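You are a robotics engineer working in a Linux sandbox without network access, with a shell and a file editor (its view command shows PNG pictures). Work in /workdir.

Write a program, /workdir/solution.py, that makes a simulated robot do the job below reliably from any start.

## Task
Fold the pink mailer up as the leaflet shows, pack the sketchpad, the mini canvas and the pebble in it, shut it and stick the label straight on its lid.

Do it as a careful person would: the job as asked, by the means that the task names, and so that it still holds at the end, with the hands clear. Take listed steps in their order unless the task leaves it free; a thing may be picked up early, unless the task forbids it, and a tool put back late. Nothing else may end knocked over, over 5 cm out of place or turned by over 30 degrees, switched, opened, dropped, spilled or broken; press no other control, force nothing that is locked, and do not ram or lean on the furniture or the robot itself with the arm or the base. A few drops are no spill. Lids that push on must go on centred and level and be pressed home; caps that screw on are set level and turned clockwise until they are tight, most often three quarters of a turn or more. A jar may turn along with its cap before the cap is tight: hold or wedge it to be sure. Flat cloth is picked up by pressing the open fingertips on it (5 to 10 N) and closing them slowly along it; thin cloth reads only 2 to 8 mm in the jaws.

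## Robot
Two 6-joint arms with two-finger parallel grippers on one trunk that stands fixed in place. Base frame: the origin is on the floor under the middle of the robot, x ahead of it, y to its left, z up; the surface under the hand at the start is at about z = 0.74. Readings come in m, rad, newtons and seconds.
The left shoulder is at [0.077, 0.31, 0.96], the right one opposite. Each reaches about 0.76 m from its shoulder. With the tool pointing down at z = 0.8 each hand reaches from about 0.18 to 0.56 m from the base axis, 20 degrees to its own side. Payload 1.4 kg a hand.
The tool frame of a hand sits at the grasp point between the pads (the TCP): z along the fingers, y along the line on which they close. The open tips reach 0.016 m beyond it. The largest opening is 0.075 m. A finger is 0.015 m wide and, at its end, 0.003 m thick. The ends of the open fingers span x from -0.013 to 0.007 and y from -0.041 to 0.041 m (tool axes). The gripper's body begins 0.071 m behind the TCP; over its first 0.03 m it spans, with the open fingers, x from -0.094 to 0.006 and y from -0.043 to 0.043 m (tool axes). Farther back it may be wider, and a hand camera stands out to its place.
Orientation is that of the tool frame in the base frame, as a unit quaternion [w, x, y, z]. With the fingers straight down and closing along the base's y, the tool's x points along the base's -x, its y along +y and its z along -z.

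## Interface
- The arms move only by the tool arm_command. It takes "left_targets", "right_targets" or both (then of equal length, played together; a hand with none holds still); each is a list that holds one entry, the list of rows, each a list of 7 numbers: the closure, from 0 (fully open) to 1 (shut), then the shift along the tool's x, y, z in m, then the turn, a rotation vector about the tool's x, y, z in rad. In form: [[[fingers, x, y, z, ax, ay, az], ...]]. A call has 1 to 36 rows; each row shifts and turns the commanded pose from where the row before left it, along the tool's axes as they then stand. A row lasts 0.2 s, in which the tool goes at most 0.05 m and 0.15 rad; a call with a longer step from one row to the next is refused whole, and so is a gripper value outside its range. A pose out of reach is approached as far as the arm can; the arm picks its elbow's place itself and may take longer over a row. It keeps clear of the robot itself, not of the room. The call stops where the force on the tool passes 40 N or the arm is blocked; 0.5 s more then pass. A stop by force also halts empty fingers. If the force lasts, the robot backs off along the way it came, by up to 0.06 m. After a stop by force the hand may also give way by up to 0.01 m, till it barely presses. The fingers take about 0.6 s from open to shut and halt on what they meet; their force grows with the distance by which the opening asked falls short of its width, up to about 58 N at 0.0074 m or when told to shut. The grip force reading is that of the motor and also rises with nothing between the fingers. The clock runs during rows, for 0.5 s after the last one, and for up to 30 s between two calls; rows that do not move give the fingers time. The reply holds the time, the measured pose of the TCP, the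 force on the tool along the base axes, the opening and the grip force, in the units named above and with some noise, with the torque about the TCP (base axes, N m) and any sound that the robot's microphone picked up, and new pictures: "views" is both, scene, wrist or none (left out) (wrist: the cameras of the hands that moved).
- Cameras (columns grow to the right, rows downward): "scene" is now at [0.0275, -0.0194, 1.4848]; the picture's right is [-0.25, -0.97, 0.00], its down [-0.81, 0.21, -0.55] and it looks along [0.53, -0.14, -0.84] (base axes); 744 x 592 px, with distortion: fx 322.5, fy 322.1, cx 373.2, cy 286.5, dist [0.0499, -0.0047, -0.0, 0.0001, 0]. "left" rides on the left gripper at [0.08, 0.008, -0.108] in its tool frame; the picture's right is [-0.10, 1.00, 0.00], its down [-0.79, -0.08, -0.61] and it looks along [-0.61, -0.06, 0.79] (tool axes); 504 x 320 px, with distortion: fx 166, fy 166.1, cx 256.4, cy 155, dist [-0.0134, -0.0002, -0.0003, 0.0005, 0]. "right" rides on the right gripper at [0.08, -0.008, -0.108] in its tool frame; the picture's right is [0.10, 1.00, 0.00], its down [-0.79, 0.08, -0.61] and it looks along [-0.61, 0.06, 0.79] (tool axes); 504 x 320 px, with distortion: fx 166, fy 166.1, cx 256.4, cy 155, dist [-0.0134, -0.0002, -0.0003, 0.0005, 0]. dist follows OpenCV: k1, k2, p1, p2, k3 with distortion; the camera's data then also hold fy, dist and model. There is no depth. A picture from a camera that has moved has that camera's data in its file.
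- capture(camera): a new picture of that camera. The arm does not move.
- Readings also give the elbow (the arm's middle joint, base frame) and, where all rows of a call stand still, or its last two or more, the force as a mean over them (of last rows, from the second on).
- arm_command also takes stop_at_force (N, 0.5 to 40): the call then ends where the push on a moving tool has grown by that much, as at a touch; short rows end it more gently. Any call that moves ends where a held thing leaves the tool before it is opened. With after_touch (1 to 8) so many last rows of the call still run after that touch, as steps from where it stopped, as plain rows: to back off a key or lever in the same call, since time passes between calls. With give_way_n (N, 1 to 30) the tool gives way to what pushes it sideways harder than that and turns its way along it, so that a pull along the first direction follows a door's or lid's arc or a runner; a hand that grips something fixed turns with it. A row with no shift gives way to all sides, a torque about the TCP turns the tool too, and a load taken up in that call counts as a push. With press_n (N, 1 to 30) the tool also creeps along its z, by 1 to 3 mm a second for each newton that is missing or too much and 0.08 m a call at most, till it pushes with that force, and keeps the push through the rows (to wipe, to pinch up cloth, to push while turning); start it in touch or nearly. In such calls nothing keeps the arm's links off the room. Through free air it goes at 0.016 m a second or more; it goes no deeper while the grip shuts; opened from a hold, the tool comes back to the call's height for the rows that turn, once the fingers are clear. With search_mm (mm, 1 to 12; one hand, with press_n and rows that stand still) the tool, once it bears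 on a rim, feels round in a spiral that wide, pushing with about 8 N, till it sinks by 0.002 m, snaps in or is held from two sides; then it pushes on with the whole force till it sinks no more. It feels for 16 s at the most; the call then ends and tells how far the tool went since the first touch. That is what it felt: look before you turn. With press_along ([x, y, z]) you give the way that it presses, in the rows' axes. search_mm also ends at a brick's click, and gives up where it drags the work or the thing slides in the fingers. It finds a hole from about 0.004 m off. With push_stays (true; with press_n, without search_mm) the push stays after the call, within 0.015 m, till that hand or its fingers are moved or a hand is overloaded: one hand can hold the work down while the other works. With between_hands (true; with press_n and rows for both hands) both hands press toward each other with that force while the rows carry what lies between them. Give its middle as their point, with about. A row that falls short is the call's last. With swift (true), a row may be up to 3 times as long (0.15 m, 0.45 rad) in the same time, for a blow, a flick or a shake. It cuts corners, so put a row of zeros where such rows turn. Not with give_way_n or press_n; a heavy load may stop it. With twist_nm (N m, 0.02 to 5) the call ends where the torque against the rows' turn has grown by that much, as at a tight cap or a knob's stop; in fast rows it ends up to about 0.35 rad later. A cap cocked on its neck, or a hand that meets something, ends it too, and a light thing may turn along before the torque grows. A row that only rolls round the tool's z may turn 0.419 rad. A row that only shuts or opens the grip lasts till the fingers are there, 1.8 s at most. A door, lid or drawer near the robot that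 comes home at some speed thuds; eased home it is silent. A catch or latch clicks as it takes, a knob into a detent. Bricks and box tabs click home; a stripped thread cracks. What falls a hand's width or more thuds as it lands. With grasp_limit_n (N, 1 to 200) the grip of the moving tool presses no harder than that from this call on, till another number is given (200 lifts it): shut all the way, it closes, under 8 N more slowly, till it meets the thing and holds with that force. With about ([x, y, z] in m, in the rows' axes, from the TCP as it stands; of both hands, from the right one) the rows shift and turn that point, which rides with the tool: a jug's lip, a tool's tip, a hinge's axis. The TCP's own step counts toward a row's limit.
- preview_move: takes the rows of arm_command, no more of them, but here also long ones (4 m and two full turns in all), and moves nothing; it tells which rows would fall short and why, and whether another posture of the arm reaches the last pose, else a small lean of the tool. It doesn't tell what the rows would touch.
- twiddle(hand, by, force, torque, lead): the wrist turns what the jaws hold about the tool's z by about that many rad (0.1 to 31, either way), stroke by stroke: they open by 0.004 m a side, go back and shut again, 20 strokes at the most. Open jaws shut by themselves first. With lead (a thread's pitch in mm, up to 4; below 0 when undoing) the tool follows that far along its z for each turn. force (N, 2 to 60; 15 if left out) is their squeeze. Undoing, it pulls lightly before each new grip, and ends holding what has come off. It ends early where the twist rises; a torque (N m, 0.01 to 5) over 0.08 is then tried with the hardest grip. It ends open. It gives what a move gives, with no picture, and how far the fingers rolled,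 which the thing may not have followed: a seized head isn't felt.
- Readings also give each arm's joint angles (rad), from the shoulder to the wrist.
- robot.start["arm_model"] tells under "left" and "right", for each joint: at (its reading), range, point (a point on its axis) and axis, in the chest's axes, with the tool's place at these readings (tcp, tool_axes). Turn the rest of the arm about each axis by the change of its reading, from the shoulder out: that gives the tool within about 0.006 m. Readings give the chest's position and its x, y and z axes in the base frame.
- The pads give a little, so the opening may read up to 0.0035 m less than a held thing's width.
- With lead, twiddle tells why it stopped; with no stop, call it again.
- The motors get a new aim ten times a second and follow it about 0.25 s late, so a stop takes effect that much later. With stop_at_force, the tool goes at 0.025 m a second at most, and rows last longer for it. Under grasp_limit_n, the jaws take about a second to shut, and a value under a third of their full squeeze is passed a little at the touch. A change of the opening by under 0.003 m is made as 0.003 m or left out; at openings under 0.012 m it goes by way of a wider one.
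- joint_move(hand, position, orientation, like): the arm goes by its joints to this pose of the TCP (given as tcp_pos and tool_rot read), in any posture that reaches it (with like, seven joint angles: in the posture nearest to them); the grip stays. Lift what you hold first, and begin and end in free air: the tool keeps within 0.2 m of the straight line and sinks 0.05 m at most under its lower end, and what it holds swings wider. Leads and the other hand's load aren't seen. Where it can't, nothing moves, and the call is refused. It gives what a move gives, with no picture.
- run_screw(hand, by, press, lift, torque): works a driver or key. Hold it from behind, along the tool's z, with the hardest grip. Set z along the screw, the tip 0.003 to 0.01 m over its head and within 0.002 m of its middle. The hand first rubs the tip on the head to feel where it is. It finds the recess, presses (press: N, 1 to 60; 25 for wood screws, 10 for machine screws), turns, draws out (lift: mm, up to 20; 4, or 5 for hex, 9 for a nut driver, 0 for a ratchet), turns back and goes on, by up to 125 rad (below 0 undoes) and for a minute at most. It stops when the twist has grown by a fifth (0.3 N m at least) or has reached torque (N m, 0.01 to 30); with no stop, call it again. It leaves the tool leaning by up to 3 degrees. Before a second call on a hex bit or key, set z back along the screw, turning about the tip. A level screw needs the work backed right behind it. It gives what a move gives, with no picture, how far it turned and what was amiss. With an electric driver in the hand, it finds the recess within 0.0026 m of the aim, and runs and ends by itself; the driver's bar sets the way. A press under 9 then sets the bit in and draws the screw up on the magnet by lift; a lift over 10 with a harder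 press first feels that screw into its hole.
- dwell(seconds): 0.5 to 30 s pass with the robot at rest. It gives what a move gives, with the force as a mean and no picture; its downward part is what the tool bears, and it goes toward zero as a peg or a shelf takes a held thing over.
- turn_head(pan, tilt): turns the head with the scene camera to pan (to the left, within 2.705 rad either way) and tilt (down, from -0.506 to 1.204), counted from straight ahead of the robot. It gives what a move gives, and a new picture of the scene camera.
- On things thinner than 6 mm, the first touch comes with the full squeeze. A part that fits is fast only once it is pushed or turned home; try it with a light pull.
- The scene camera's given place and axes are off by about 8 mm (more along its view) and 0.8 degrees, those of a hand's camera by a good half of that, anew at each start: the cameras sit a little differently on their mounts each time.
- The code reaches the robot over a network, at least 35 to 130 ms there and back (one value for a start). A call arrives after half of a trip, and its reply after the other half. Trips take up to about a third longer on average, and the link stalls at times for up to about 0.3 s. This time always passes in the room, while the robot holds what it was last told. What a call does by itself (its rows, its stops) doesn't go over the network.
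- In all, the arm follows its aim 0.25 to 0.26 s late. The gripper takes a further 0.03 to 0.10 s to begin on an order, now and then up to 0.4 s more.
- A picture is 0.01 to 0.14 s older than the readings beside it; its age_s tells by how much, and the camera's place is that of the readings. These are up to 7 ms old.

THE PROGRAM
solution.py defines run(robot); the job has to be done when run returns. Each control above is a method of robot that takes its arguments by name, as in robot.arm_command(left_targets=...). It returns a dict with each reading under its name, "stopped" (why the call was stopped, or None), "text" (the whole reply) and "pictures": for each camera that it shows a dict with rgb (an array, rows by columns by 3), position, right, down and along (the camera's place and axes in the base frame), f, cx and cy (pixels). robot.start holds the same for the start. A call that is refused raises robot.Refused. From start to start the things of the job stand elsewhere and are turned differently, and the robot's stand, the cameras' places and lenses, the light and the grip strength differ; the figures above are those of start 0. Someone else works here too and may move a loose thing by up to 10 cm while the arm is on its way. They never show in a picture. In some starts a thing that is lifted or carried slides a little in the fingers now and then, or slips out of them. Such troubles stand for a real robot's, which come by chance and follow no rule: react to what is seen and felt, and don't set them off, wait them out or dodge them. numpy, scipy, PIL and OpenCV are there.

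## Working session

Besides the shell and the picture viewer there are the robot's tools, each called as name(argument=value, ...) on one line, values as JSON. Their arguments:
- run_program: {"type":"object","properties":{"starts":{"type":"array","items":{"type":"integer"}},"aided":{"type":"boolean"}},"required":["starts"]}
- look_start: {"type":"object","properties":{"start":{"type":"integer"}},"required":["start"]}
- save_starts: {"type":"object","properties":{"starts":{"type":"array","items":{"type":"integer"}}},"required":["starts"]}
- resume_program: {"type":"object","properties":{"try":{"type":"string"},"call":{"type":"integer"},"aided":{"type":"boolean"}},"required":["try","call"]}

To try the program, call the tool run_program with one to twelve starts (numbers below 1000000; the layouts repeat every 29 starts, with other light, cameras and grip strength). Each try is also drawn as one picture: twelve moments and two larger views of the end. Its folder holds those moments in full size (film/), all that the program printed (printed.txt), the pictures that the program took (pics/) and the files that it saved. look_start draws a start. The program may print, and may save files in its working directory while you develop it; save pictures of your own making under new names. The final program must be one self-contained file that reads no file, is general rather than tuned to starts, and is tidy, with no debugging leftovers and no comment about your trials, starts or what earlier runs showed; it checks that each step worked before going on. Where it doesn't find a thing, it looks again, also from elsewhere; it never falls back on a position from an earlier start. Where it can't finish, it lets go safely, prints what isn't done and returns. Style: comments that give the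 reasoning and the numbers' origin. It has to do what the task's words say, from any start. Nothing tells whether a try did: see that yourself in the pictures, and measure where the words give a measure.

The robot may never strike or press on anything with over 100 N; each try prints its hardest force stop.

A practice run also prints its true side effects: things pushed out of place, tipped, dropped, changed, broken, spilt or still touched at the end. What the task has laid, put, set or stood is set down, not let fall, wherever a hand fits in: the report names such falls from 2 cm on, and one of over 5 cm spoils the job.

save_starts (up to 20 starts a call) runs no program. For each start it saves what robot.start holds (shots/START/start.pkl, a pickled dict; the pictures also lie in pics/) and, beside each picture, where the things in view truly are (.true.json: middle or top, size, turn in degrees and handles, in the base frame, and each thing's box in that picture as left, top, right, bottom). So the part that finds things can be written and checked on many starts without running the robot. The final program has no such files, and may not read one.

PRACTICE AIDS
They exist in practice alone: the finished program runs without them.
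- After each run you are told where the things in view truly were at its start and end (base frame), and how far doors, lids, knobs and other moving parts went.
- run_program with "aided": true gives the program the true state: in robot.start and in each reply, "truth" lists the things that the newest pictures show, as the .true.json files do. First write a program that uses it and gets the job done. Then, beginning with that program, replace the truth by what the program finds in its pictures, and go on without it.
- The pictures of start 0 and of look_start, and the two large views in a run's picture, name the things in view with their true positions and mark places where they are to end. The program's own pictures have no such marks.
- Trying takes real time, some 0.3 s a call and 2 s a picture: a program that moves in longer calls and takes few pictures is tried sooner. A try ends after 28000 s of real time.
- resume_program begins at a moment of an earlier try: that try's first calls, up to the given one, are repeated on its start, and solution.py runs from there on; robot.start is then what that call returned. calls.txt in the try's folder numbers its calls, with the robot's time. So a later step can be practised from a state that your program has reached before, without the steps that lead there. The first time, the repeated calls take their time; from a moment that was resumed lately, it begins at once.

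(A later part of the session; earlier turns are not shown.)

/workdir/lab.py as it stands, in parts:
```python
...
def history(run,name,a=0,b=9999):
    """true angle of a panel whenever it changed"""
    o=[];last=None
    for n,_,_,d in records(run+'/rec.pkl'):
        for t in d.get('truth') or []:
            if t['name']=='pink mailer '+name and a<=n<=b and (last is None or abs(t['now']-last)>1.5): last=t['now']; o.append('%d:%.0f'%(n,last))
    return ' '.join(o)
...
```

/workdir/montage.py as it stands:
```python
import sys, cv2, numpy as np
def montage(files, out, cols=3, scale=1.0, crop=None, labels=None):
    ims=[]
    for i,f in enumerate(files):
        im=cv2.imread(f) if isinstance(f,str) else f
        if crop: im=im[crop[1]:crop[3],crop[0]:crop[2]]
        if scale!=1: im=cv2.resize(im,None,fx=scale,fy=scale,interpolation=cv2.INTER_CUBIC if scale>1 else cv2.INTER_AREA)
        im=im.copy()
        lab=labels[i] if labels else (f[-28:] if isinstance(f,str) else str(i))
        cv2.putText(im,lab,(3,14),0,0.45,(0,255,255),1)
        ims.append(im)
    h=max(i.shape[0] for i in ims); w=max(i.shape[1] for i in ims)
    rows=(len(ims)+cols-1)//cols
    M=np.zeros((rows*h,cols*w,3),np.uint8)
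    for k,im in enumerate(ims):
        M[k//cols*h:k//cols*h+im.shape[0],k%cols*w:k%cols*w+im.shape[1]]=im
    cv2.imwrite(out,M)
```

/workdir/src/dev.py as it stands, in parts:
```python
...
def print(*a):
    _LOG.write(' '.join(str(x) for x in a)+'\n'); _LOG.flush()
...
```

```bash
cd /workdir; for s in 7 5 8 9 13 16; do echo "--- $s"; grep -v '^ \.\|^look\|^find\|^>' runs/074_start$s/log.txt | grep -v '^flat\|^stroke\|^one\|^bend' | cut -c1-150 | awk '/== locking the left/{f=1} f' | head -70; done | head -150
```

```text
--- 7
== locking the left side | call 128 t 313 real 386 [386 -173 -61]
locking the left side: the mailer is not as it was thought to be
== looking round | call 169 t 415 real 535 [383 -99 -117]
== locking the left side | call 178 t 435 real 565 [386 -104 -115]
shut Lbe=90 Li=113 Lo=90 Lt=67 Rfe=95 dm[-0 -3 -1] 
ROUTE right 216 -8 mm 3
== locking the right side | call 221 t 551 real 746 [408 -98 -112]
shut Li=100 Lt=80 Rfe=90 Ri=108 Ro=90 Rt=72 dm[2 2 1] 
== packing the sketchpad | call 254 t 624 real 925 [424 -147 -90]
packed sketchpad [-34 6 11] 0 tilt 0
== packing the mini canvas | call 275 t 668 real 991 [405 -112 -134]
packed mini canvas [32 30 11] 0 tilt 0
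== packing the pebble | call 289 t 691 real 1027 [406 -110 -134]
packed pebble [32 -22 12] -37 tilt 0
== folding the tuck flap | call 303 t 718 real 1065 [404 -111 -134]
tuck Ri=96 Rt=84 tuck=107 dm[1 3 -1] 
== folding the wings | call 319 t 762 real 1163 [457 -184 -80]
ROUTE left 322 -7 mm 3
pinched Lt=80 Lw=170 Ri=97 Rt=84 tuck=29 dm[-4 7 -2] 
== folding the wings | call 330 t 789 real 1242 [399 -84 -83]
pinched Li=100 Lt=80 Lw=88 Rw=171 tuck=29 dm[1 -0 -0] 
== shutting the lid | call 346 t 826 real 1322 [383 -98 -103]
down Lt=80 Lw=88 Ri=96 Rt=84 lid=18 tuck=106 dm[-0 -2 0] 
54 Lt=80 Lw=88 Ri=96 Rt=84 lid=60 tuck=102 dm[4 -11 -1] 
72 Lt=80 Lw=88 Ri=96 Rt=84 lid=61 tuck=100 dm[4 -11 -1] 
shutting the lid: the mailer is not as it was thought to be
== looking round | call 365 t 872 real 1404 [410 -113 -149]
== shutting the lid | call 370 t 885 real 1424 [415 -130 -148]
down Lt=80 Ri=96 Rt=84 lid=79 tuck=62 dm[4 -16 3] 
54 Lt=80 Ri=96 Rt=84 lid=68 tuck=61 dm[15 -33 9] 
72 Li=99 Lt=80 Rt=84 lid=76 tuck=61 dm[15 -33 9] 
shutting the lid: the mailer is not as it was thought to be
== looking round | call 380 t 913 real 1484 [415 -130 -148]
--- 5
== locking the left side | call 142 t 325 real 419 [422 -166 -88]
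shut Li=112 Lo=90 Lt=68 Rfe=92 dm[-1 -2 0] 
ROUTE right 185 -10 mm 3
== locking the right side | call 190 t 435 real 588 [411 -99 -132]
shut Li=100 Lt=81 Rfe=90 Ri=110 Ro=90 Rt=70 dm[2 1 0] 
== packing the sketchpad | call 223 t 506 real 728 [424 -147 -89]
packed sketchpad [-35 5 11] 0 tilt 0
== packing the mini canvas | call 244 t 550 real 789 [407 -113 -134]
packed mini canvas [30 27 11] 0 tilt 0
== packing the pebble | call 258 t 576 real 833 [410 -109 -135]
packing the pebble: the pebble is not in the jaws
== looking round | call 263 t 588 real 849 [410 -109 -135]
== packing the pebble | call 270 t 601 real 871 [406 -108 -135]
== packing the pebble | call 273 t 610 real 883 [406 -108 -135]
packed pebble [30 -23 12] -7 tilt 0
== folding the tuck flap | call 287 t 632 real 919 [407 -108 -135]
tuck Lt=81 Ri=97 Rt=84 tuck=108 dm[4 2 -1] 
== folding the wings | call 303 t 675 real 1013 [437 -181 -80]
ROUTE left 306 -16 mm 4
pinched Lt=82 Lw=168 Ri=97 Rt=83 tuck=35 dm[0 5 -3] 
== folding the wings | call 313 t 700 real 1097 [399 -50 -82]
pinched Li=99 Lt=82 Rt=83 Rw=170 tuck=34 dm[0 -4 -2] 
== shutting the lid | call 327 t 736 real 1177 [384 -96 -103]
down Lt=82 Ri=96 Rt=83 lid=24 tuck=106 dm[-3 -2 -0] 
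54 Lt=82 Ri=96 Rt=83 lid=69 tuck=70 dm[14 -10 2] 
72 Ri=96 Rt=83 lid=83 tuck=66 dm[14 -10 2] 
shutting the lid: the mailer is not as it was thought to be
== looking round | call 341 t 770 real 1232 [387 -95 -104]
== looking round | call 347 t 782 real 1251 [400 -105 -103]
--- 8
== locking the left side | call 152 t 363 real 449 [410 -174 -71]
shut Lbe=90 Li=111 Lo=90 Lt=69 Rfe=94 dm[2 1 0] 
ROUTE right 195 -10 mm 3
== locking the right side | call 200 t 486 real 636 [405 -122 -140]
shut Li=94 Rbe=90 Rfe=90 Ri=111 Ro=90 Rt=69 dm[2 3 1] 
== packing the sketchpad | call 233 t 559 real 781 [426 -144 -88]
packed sketchpad [-35 6 11] 0 tilt 0
== packing the mini canvas | call 254 t 603 real 854 [404 -110 -133]
packing the mini canvas: the mini canvas is not in the jaws
== looking round | call 259 t 618 real 879 [404 -110 -133]
== packing the mini canvas | call 266 t 631 real 898 [403 -104 -134]
== packing the mini canvas | call 269 t 641 real 909 [403 -104 -134]
packed mini canvas [32 31 11] 1 tilt 0
== packing the pebble | call 283 t 664 real 944 [404 -106 -134]
packed pebble [31 -25 12] -19 tilt 0
== folding the tuck flap | call 297 t 694 real 984 [402 -107 -134]
tuck Lt=85 Ri=99 Rt=82 tuck=104 dm[5 3 -1] 
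== folding the wings | call 313 t 739 real 1080 [457 -181 -80]
pinched Lt=85 Lw=168 Ri=99 Rt=81 tuck=32 dm[1 2 -3] 
== folding the wings | call 324 t 768 real 1169 [398 -79 -82]
pinched Li=95 Lt=86 Rt=81 Rw=168 tuck=38 dm[-0 -2 1] 
== shutting the lid | call 340 t 806 real 1249 [382 -99 -102]
down Lt=85 Lw=90 Ri=98 Rt=81 lid=15 tuck=112 dm[1 -3 -0] 
54 Lt=85 Lw=90 Ri=98 Rt=81 lid=62 tuck=104 dm[5 -6 -0] 
72 Lw=90 Ri=98 Rt=81 lid=77 tuck=99 dm[8 -7 1] 
shutting the lid: the mailer is not as it was thought to be
== looking round | call 360 t 848 real 1330 [410 -107 -114]
== looking round | call 366 t 868 real 1363 [420 -110 -114]
--- 9
== locking the left side | call 168 t 402 real 493 [427 -171 -71]
shut Lbe=90 Li=112 Lo=90 Lt=68 Rbe=91 Rfe=99 dm[1 -3 -2] 
ROUTE right 214 -11 mm 3
== locking the right side | call 217 t 543 real 725 [403 -216 -129]
shut Li=101 Lt=80 Ri=111 Ro=90 Rt=69 dm[3 2 0] 
== packing the sketchpad | call 250 t 615 real 892 [418 -141 -90]
packed sketchpad [-33 6 11] 0 tilt 0
== packing the mini canvas | call 271 t 658 real 962 [403 -110 -125]
packed mini canvas [31 32 11] 0 tilt 0
== packing the pebble | call 285 t 683 real 1003 [404 -108 -126]
packed pebble [31 -23 12] 31 tilt 0
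== folding the tuck flap | call 299 t 706 real 1040 [402 -108 -125]
tuck Ri=98 Rt=82 tuck=102 dm[1 -0 -2] tilt 2
== folding the wings | call 315 t 752 real 1146 [441 -181 -79]
pinched Lt=80 Lw=169 Ri=98 Rt=82 tuck=33 dm[-3 -0 -1] 
== folding the wings | call 329 t 786 real 1225 [424 -54 -82]
pinched Li=100 Lt=80 Lw=82 Rw=168 tuck=30 dm[-3 -2 -2] 
== shutting the lid | call 343 t 823 real 1303 [383 -96 -103]
down Lt=80 Lw=82 Ri=97 Rt=82 lid=23 tuck=80 dm[-3 -1 -1] 
54 Lt=80 Ri=97 Rt=82 lid=70 tuck=60 dm[13 -12 2] 
72 Lt=80 Ri=97 Rt=82 lid=83 tuck=58 dm[14 -12 2] 
shutting the lid: the mailer is not as it was thought to be
== looking round | call 356 t 856 real 1364 [385 -95 -103]
== looking round | call 361 t 868 real 1382 [399 -108 -102]
== looking round | call 366 t 877 real 1397 [398 -108 -102]
--- 13
== locking the left side | call 145 t 342 real 433 [466 -228 -124]
shut Li=22 Lo=69 Lt=82 Rfe=94 dm[2 -0 0] 
locking the left side: stopped in row 4 (right hand): the force on the tool passed its limit at 40 N (the readings are from after the stop); the comma
== looking round | call 196 t 474 real 640 [386 -216 -131]
== locking the left side | call 206 t 498 real 675 [332 -82 -125]
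locking the left side: the mailer is not as it was thought to be
== looking round | call 225 t 540 real 736 [380 -121 -139]
== locking the left side | call 234 t 561 real 760 [418 -189 -153]
locking the left side: the mailer is not as it was thought to be
== looking round | call 246 t 600 real 830 [383 -120 -130]
--- 16
== locking the left side | call 153 t 357 real 444 [365 -198 -53]
shut Li=110 Lo=90 Lt=70 Rbe=91 Rfe=94 dm[1 -1 -1] 
ROUTE right 199 -11 mm 3
== locking the right side | call 202 t 482 real 636 [383 -192 -136]
shut Li=96 Lt=84 Ri=112 Ro=90 Rt=68 dm[0 4 1] 
== packing the sketchpad | call 236 t 559 real 805 [423 -147 -90]
packed sketchpad [-32 9 11] 0 tilt 0
== packing the mini canvas | call 257 t 602 real 881 [364 -141 -143]
packed mini canvas [31 32 11] 0 tilt 0
== packing the pebble | call 271 t 625 real 917 [365 -140 -143]
packing the pebble: stopped in row 4 (left hand): the held thing left the tool; the commanded pose is now the measured one
== looking round | call 277 t 641 real 938 [365 -140 -143]
== packing the pebble | call 285 t 654 real 957 [363 -141 -144]
packed pebble [33 -22 12] 15 tilt 0
== folding the tuck flap | call 300 t 684 real 999 [364 -141 -143]
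tuck Lt=83 Ri=100 Rt=81 tuck=100 dm[4 3 -1] 
== folding the wings | call 316 t 738 real 1115 [435 -183 -80]
pinched Lt=83 Lw=169 Ri=100 Rt=80 tuck=28 dm[4 8 -4] 
== folding the wings | call 330 t 771 real 1187 [401 -82 -83]
```

```bash
cd /workdir; cat lab.py | head -80; for s in 8 5; do awk '/== shutting the lid/{f=1} f' runs/074_start$s/log.txt | cut -c1-140 | head -40; done
```

```text
"""offline helpers: pictures of runs with their truth"""
import glob,json,pickle,re,sys,time,os
_d=os.getcwd(); os.makedirs('/tmp/lab',exist_ok=True); os.chdir('/tmp/lab')
exec(compile(''.join(open(f'/workdir/src/{f}.py').read() for f in 'kin model motion sight desk place fold pack shut label main dev'.split() if os.path.exists(f'/workdir/src/{f}.py')),'lab_src','exec'))
os.chdir(_d); print=builtins.print
from montage import montage
np.set_printoptions(precision=2,suppress=True,linewidth=150)
def records(path):
    f=open(path,'rb'); o=[]
    while True:
        try: o.append(pickle.load(f))
        except EOFError: return o
def pic(fn):
    c=json.load(open(fn.replace('.png','.json'))); c['rgb']=cv2.imread(fn)[...,::-1].copy(); return c
def truth(i):
    return {x['name']:x for c in ['scene','left','right'] for x in json.load(open(f'/workdir/shots/{i}/pics/000_{c}.true.json'))['things']}
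def rig_at(run,n=None):
    """the rig as it was at a mark of that run"""
    m=[m for m in records(run+'/marks.pkl') if n is None or m['n']<=n][-1]
    G=Rig.__new__(Rig); vars(G).update(m['extra']); G.box=Mailer((0,0,0)); vars(G.box).update(m['box']); G.desk=Desk(); vars(G.desk).update(m['desk'])
    G.arms=G.left,G.right=Arm.__new__(Arm),Arm.__new__(Arm)
    for a,d in zip(G.arms,m['arms']): vars(a).update(d); a.aim=Way(None,TIP,0); vars(a.aim).update(d['aim'])
    G.robot=type('R',(),dict(tr=m['tr'],n=m['n'],fresh=set()))(); return G
def dry_at(i,name,k=0):
    """the rig at a mark of a dry run"""
    n=[m['n'] for m in records(f'/workdir/dry/{i}/marks.pkl') if m['name'] and name in m['name']][k]
    return rig_at(f'/workdir/dry/{i}',n)
def area(G,work,xs,ys,yaws,clear=False):
    """a map of ease (0-9) or of the first letter of what is in the way"""
    code={'out of reach':'r','a joint ends':'j','the wrist is singular':'w','the trunk':'t','the other arm':'a','the table':'T','other things':'o','the mailer':'m','the card meets things':'c',"the table's edge":'e'}
    if clear: G.desk.clouds={}; G.desk.put('x',[(2,2,2)]); G.desk.outline=np.float32([[0,-1],[0,1],[1,1],[1,-1]])
    for a in G.arms: a.let_go=a.hold=None
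    def at(G,p):
        for a in G.arms: G.park(a)
        G.box.place=np.array(p,float); weigh_place(G,G.box.frame); work(G)
    print('yaw '+' '.join(('x=%.2f'%x).ljust(len(ys)) for x in xs),'y',ys[0],ys[-1])
    for yaw in yaws:
        row=[]
        for x in xs:
            s=''
            for y in ys:
                e=G.ease_of(at,(x,y,yaw)); s+=str(min(9,int(e*10))) if e>0 else code.get(G.why,'?')
            row.append(s.ljust(6))
        print('%4d'%yaw,*row)
def history(run,name,a=0,b=9999):
    """true angle of a panel whenever it changed"""
    o=[];last=None
    for n,_,_,d in records(run+'/rec.pkl'):
        for t in d.get('truth') or []:
            if t['name']=='pink mailer '+name and a<=n<=b and (last is None or abs(t['now']-last)>1.5): last=t['now']; o.append('%d:%.0f'%(n,last))
    return ' '.join(o)
def text(run,n): return ' | '.join(l for l in [r for r in records(run+'/rec.pkl') if r[0]==n][0][3]['text'].split('\n') if not l.startswith(('t:','left_','right_','chest','head')))
== shutting the lid | call 340 t 806 real 1249 [382 -99 -102]
 .341 l [-89 -21 123] e [0 1 3] [0 -0 0] F [-0 0 0] g34.8/0 
> bring_there (0.41 -0.11 -114) ease 0.99 the lid 
> carry L -1 -38 (0.41 -0.11 -114) 
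 .342 r [413 -69 232] e [-0 1 2] [0 -0 0] F [0 -0 0] g75.0/0 
 .343 l [-89 -23 110] e [0 -1 -0] [-0 -0 0] F [-1 -2 1] g44.8/0 
look344 l  113/34 dm[1 -1 -0] d[1 1 1] h[1 -0 1]0.1 lid=-0(-1) Lw=94(95)
 .345 l [-91 -25 39] e [-1 -3 -1] [-0 0 0] F [1 -0 2] g8.8/53 
 .346 l [-91 -24 39] e [-1 -2 -1] [-0 0 -0] F [-0 -2 1] g8.8/53 
 .347 l [-88 26 38] e [-1 -1 -2] [-0 0 0] F [-0 -1 0] g8.8/53 
 .348 l [-89 -19 122] e [0 3 2] [0 -0 0] F [-0 0 -1] g34.8/0 
> shut_lid R 0 25 
 .349 l [-477 -406 231] e [-0 1 1] [0 0 -0] F [-0 0 -1] g34.8/0 
 .350 r [-1 66 249] e [-1 0 2] [0 1 0] F [-0 -0 -0] g45.0/0 
look351 r  97/4 dm[-1 3 0] d[-0 3 -0] h[0 -0 0]0.1 lid=-1(-1) Lw=94(90) Rt=90(81) Ri=90(98) Rw=90(90)
 .352 r [4 25 159] e [4 -7 2] [-1 -1 -0] F [1 -2 6] g24.5/5 
down Lt=85 Lw=90 Ri=98 Rt=81 lid=15 tuck=112 dm[1 -3 -0] 
 .355 r [4 -33 107] e [4 -10 -7] [-2 -1 0] F [-0 -2 3] g21.8/3 
54 Lt=85 Lw=90 Ri=98 Rt=81 lid=62 tuck=104 dm[5 -6 -0] 
 .357 r [4 -41 77] e [4 -5 -8] [-1 -1 1] F [-1 -0 4] g25.9/0 
72 Lw=90 Ri=98 Rt=81 lid=77 tuck=99 dm[8 -7 1] 
 .359 r [4 -28 188] e [4 1 2] [0 0 -1] F [0 -0 -0] g50.0/0 
look360 r BAD 0/0 dm[-8 7 -1] d[0 0 0] h[0 0 0]0.0 lid=90(91) tuck=90(88) Rt=90(81) Ri=90(98)
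shutting the lid: the mailer is not as it was thought to be
== looking round | call 360 t 848 real 1330 [410 -107 -114]
 .361 r [425 -9 231] e [2 2 1] [1 -0 0] F [0 1 0] g50.0/0 
look363 s BAD 47/4 dm[2 4 -1] d[-0 1 0] h[-0 0 0]0.0 lid=90 tuck=90 Rt=90(81) Ri=90(98)
look364 s BAD 46/7 dm[2 4 -1] d[2 1 0] h[-0 0 0]0.0 lid=90 tuck=90 Rt=90(81) Ri=90(98)
look365 s BAD 48/5 dm[-3 4 -1] d[1 0 1] h[-0 0 0]0.0 lid=90 tuck=90 Rt=90(81) Ri=90(98)
look366 s BAD 50/3 dm[2 4 -1] d[-0 -1 0] h[0 -0 0]0.0 lid=90 tuck=90 Rt=90(81) Ri=90(98)
looking round: the mailer is not to be seen
== looking round | call 366 t 868 real 1363 [420 -110 -114]
== shutting the lid | call 327 t 736 real 1177 [384 -96 -103]
 .328 l [-89 -20 119] e [0 2 -1] [-0 -0 -0] F [-0 -0 -1] g34.7/0 
> bring_there (0.39 -0.11 -105) ease 0.97 the other arm 
> shut_lid R 0 25 ease 0.80 the trunk 
 .329 l [-533 -287 231] e [1 -1 1] [0 -0 -0] F [-1 0 0] g34.7/0 
 .331 r [1 69 244] e [1 -1 -4] [-0 -0 -0] F [-1 2 1] g45.2/0 
look332 r  79/1 dm[3 2 0] d[4 1 -0] h[0 0 0]0.1 lid=-1(-1) Lt=90(82) Li=90(98) Lw=93(92) Rw=90(90)
 .333 r [4 12 155] e [4 -19 -2] [-5 -1 -1] F [1 -3 6] g25.0/2 
down Lt=82 Ri=96 Rt=83 lid=24 tuck=106 dm[-3 -2 -0] 
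 .336 r [9 -35 102] e [9 -11 -11] [-3 -2 0] F [-0 -0 2] g22.2/0 
54 Lt=82 Ri=96 Rt=83 lid=69 tuck=70 dm[14 -10 2] 
 .338 r [9 -44 72] e [9 -8 -13] [-2 -2 1] F [0 0 2] g25.4/0 
72 Ri=96 Rt=83 lid=83 tuck=66 dm[14 -10 2] 
 .340 r [2 -29 186] e [2 -0 0] [0 0 -0] F [0 -0 -1] g49.5/0 
look341 r BAD 43/2 dm[-15 10 -2] d[4 -4 2] h[-0 0 0]0.0 lid=90(50) tuck=90(46) Lt=90(82) Li=90(98)
shutting the lid: the mailer is not as it was thought to be
== looking round | call 341 t 770 real 1232 [387 -95 -104]
 .342 r [421 -60 229] e [-0 -0 -1] [-0 0 0] F [0 -1 -0] g49.5/0 
look344 s  65/6 dm[-2 -0 -1] d[-5 5 1] h[-0 0 0]0.0 lid=68(50) tuck=69(46)
> overview R 0.35 -0.225 -20 
 .345 r [127 -21 191] e [-1 2 1] [0 0 -0] F [-0 0 1] g74.5/0 
look346 r BAD 44/43 dm[-2 -0 -1] d[2 0 0] h[0 -0 -0]0.1 lid=68(50) tuck=69(46) Lt=90(82)
look347 r BAD 47/40 dm[-2 -0 -1] d[1 1 0] h[0 -0 -0]0.1 lid=68(50) tuck=69(46) Lt=90(82)
looking round: the mailer is not as it was thought to be
== looking round | call 347 t 782 real 1251 [400 -105 -103]
```

View /workdir/runs/074_start8/film.png

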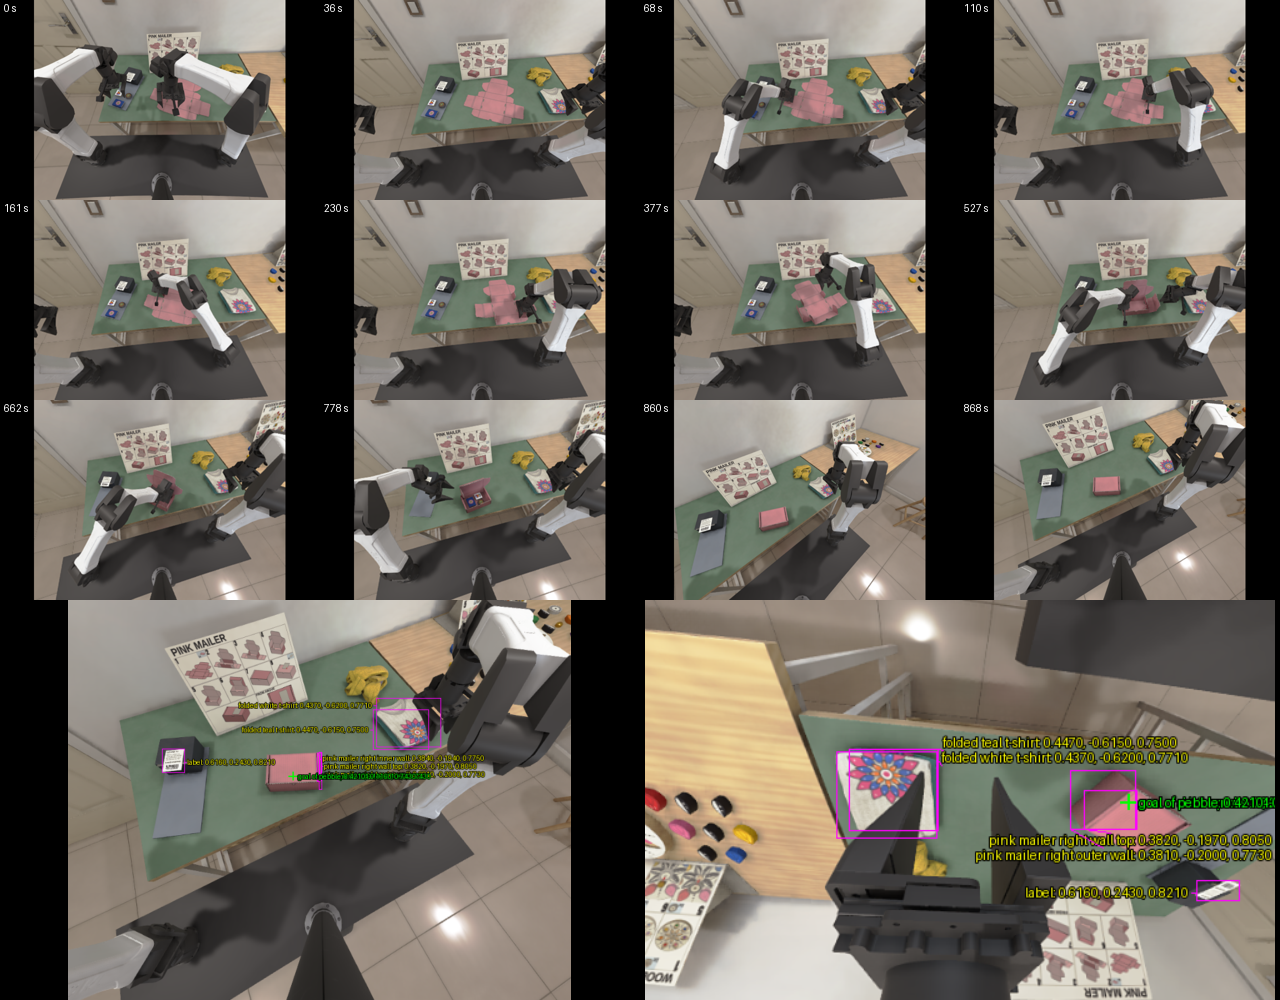

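```bash
cd /workdir; cat > t1.py <<'EOF'
from lab import *
for s in (7,5,8,9,16):
    r=f'runs/074_start{s}'
    print(s,'tuck',history(r,'tuck flap',280)); print('  lid',history(r,'lid',280)); print('  Lt',history(r,'left wall top',170)); print('  Rt',history(r,'right wall top',200))
EOF
python3 t1.py; awk '/== folding the tuck/{f=1} /== shutting/{f=0} f' runs/074_start5/log.txt | cut -c1-135; awk '/^shut L/{c++} c==1{n++; if(n<12)print}' runs/074_start5/log.txt | cut -c1-135
```

```text
7 tuck 282:-1 317:107 321:54 326:27 327:29 331:41 343:29 347:41 358:106 360:102 362:100 364:48 373:62
  lid 282:-1 319:1 321:-3 331:-1 343:-3 347:-1 358:18 360:60 364:48 373:79 375:68 377:76 379:48
  Lt 170:51 211:69 212:67 214:80
  Rt 200:-0 236:6 237:94 239:51 244:98 245:72 247:83 321:85
5 tuck 280:-0 300:-2 301:108 305:55 310:35 312:42 324:34 326:42 333:106 335:73 336:70 338:66 340:46
  lid 280:-1 300:2 310:-3 314:-0 324:-3 328:-1 333:24 335:64 336:69 338:82 340:50
  Lt 170:54 179:52 180:77 181:68 183:80 310:82
  Rt 201:1 205:5 206:106 208:54 213:99 214:70 216:82 291:84
8 tuck 282:-0 311:104 315:53 317:41 320:32 323:41 337:38 339:41 352:112 354:105 357:99 359:88
  lid 280:-1 310:2 315:-3 317:1 320:-4 325:1 337:-2 352:15 354:61 357:77 359:91
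  Lt 176:53 189:51 190:97 191:69 193:81 198:86
  Rt 207:-0 215:4 216:98 218:51 223:98 224:69 226:81
9 tuck 284:-1 313:102 316:42 326:33 330:40 340:30 344:40 349:80 351:60 353:58 355:40
  lid 280:-0 315:1 316:-3 320:-1 326:-3 330:-1 340:-3 344:-1 349:23 351:70 353:83 355:50
  Lt 177:50 206:94 207:68 209:72 210:74 213:81
  Rt 202:-0 228:1 232:5 233:99 235:50 240:98 241:69 243:82
16 tuck 280:-1 314:100 317:44 327:28 329:39 356:77 358:56 362:40
  lid 280:-0 313:2 314:0 317:-1 356:28 358:72 360:84 362:50
  Lt 177:48 191:99 192:70 196:72 198:84 351:83
  Rt 209:-0 217:2 218:82 220:43 225:98 226:68 228:77 232:80
== folding the tuck flap | call 287 t 632 real 919 [407 -108 -135]
> hold_there -35 (0.44 -0.18 -80) 
 .288 l [-296 -547 229] e [2 1 -1] [0 -0 0] F [-2 1 0] g59.7/0 
 .289 r [91 -23 107] e [1 -1 -3] [-0 -0 -0] F [-0 1 1] g45.2/0 
look290 r  129/27 dm[-1 2 -0] d[-3 2 -0] h[-1 0 -0]0.5 lid=0(-1) Lt=90(81) Rw=-0(-1)
 .291 r [92 -22 35] e [3 -0 -5] [0 -0 0] F [-0 -1 3] g8.6/54 
 .292 r [92 -22 37] e [2 -0 -3] [0 -1 -0] F [0 0 -1] g8.6/54 
 .293 r [98 138 36] e [2 -1 -4] [-0 -0 -0] F [1 -1 -1] g8.6/54 
 .294 r [91 -23 36] e [-1 -3 -4] [-1 0 -0] F [-0 2 2] g8.6/54 
> fold_tuck L -1 0 115 
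> from_there 45 0.04 
 .295 l [-169 41 151] e [1 1 1] [0 0 0] F [-1 -0 -0] g49.5/0 
look296 l  162/16 dm[-2 -3 -0] d[-1 -2 -0] h[-0 0 -0]0.1 lid=-0(-1) Lt=90(81) Lw=-1(-1)
 .297 l [-57 58 198] e [-1 -1 -1] [0 0 -0] F [1 1 0] g49.5/0 
 .298 l [-55 59 202] e [1 -1 3] [0 -0 -0] F [-0 -1 1] g44.5/0 
 .299 l [-57 60 197] e [1 -0 1] [-0 0 0] F [-0 -1 -0] g44.5/0 
 .300 l [-57 61 196] e [1 1 0] [-0 -0 0] F [-1 -1 -0] g2.0/54 
 .301 l [-56 52 172] e [0 0 0] [-0 -0 -0] F [-2 -1 1] g2.0/54 
tuck Lt=81 Ri=97 Rt=84 tuck=108 dm[4 2 -1] 
 .303 l [-57 42 187] e [-1 -0 -3] [-0 0 0] F [1 1 -1] g35.1/0 
== folding the wings | call 303 t 675 real 1013 [437 -181 -80]
> hold_there -35 (0.395 -0.05 -81) 
 .304 r [89 -20 37] e [-1 -2 -3] [-1 0 -0] F [1 -0 -2] g8.6/54 
 .305 r [-45 -41 37] e [2 -1 -3] [-0 -0 -0] F [1 -0 -1] g8.6/54 
 .306 r [89 -22 35] e [1 -3 -5] [-1 -0 -0] F [1 1 2] g8.6/55 
> fold_wing L -1 40 20 
ROUTE left 306 -16 mm 4
 .308 l [-166 78 166] e [0 2 3] [0 0 0] F [-0 -1 -0] g62.0/0 
look309 l  89/7 dm[2 -2 1] d[1 1 1] h[-1 -0 1]0.1 lid=1(1) Lt=90(81) Lw=-3(-1)
 .310 l [-32 54 135] e [10 9 8] [1 -2 1] F [3 -1 -0] g16.0/16 
pinched Lt=82 Lw=168 Ri=97 Rt=83 tuck=35 dm[0 5 -3] 
 .312 l [-141 -8 171] e [-1 -1 -2] [-1 0 0] F [-1 -1 -1] g74.9/0 
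look313 l  106/3 dm[3 -3 0] d[1 2 -2] h[-1 -0 1]0.1 lid=2 Lt=90(82) Lw=91(92) Ri=90(97)
== folding the wings | call 313 t 700 real 1097 [399 -50 -82]
> hold_there -42 (0.385 -0.1 -103) ease 0.94 the trunk 
 .314 r [91 -22 121] e [1 -0 1] [-0 0 -0] F [0 -1 -0] g34.7/0 
 .315 r [412 -230 227] e [0 -1 -3] [0 0 -0] F [-2 -0 -2] g34.7/0 
 .316 l [-89 -24 110] e [0 -2 -0] [-0 0 -0] F [0 -1 0] g45.2/0 
look317 l  117/19 dm[-1 -3 -0] d[-4 0 -0] h[-0 0 -0]0.3 lid=1(-0) Lt=90(82) Li=90(98) Lw=93(92)
 .318 l [-90 -22 41] e [-0 0 1] [0 0 -0] F [-0 1 2] g8.6/54 
 .319 l [-90 -21 41] e [-1 1 1] [0 0 0] F [0 0 2] g8.6/54 
 .320 l [-45 -3 41] e [-2 2 1] [-0 0 1] F [0 -1 -0] g8.6/54 
 .321 l [-90 -23 39] e [-2 -0 -1] [-0 0 0] F [0 1 12] g8.6/54 
> fold_wing R 1 40 12 
 .322 r [169 76 162] e [2 3 -1] [0 -0 -0] F [0 -0 -0] g61.6/0 
look323 r  77/6 dm[-2 3 -0] d[-2 5 -0] h[-0 0 0]0.1 lid=1(-0) Lt=90(82) Li=90(99) Rw=-1(-1)
 .324 r [38 49 132] e [-4 3 4] [1 1 -0] F [-0 -0 0] g14.4/6 
pinched Li=99 Lt=82 Rt=83 Rw=170 tuck=34 dm[0 -4 -2] 
 .326 r [140 -7 172] e [-0 -1 -1] [0 0 -0] F [-0 -0 0] g74.9/0 
look327 r  101/11 dm[-1 1 1] d[-1 -3 -1] h[-0 0 0]0.1 lid=-2 Lt=90(82) Li=90(99) Rw=90(90)
shut Li=112 Lo=90 Lt=68 Rfe=92 dm[-1 -2 0] 
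 .183 l [-89 -18 9] e [0 -3 0] [-1 -0 -0] F [-0 -1 16] g9.4/11 heard: click, click
 .184 l [-88 -14 12] e [2 1 3] [-0 -0 -0] F [-0 0 0] g22.2/0 
 .185 r [98 1 142] e [1 1 1] [0 0 -0] F [-0 -0 0] g74.9/0 
ROUTE right 185 -10 mm 3
 .186 r [410 139 229] e [1 -1 -1] [-0 -0 0] F [-1 1 0] g74.9/0 
 .187 l [-91 -14 80] e [-1 1 -3] [-0 -0 0] F [0 -1 -0] g22.2/0 
 .188 l [-86 -17 84] e [1 -2 -6] [-1 -0 0] F [1 -1 -2] g2.3/0 
 .189 l [-99 -15 117] e [-1 0 -1] [-0 -0 -0] F [0 0 -1] g40.2/0 
look190 l  245/27 dm[2 1 -0] d[2 -2 1] h[0 -0 0]0.2 front=90(90) back=88(90) Lt=90(80) Li=90(99)
== locking the right side | call 190 t 435 real 588 [411 -99 -132]
```

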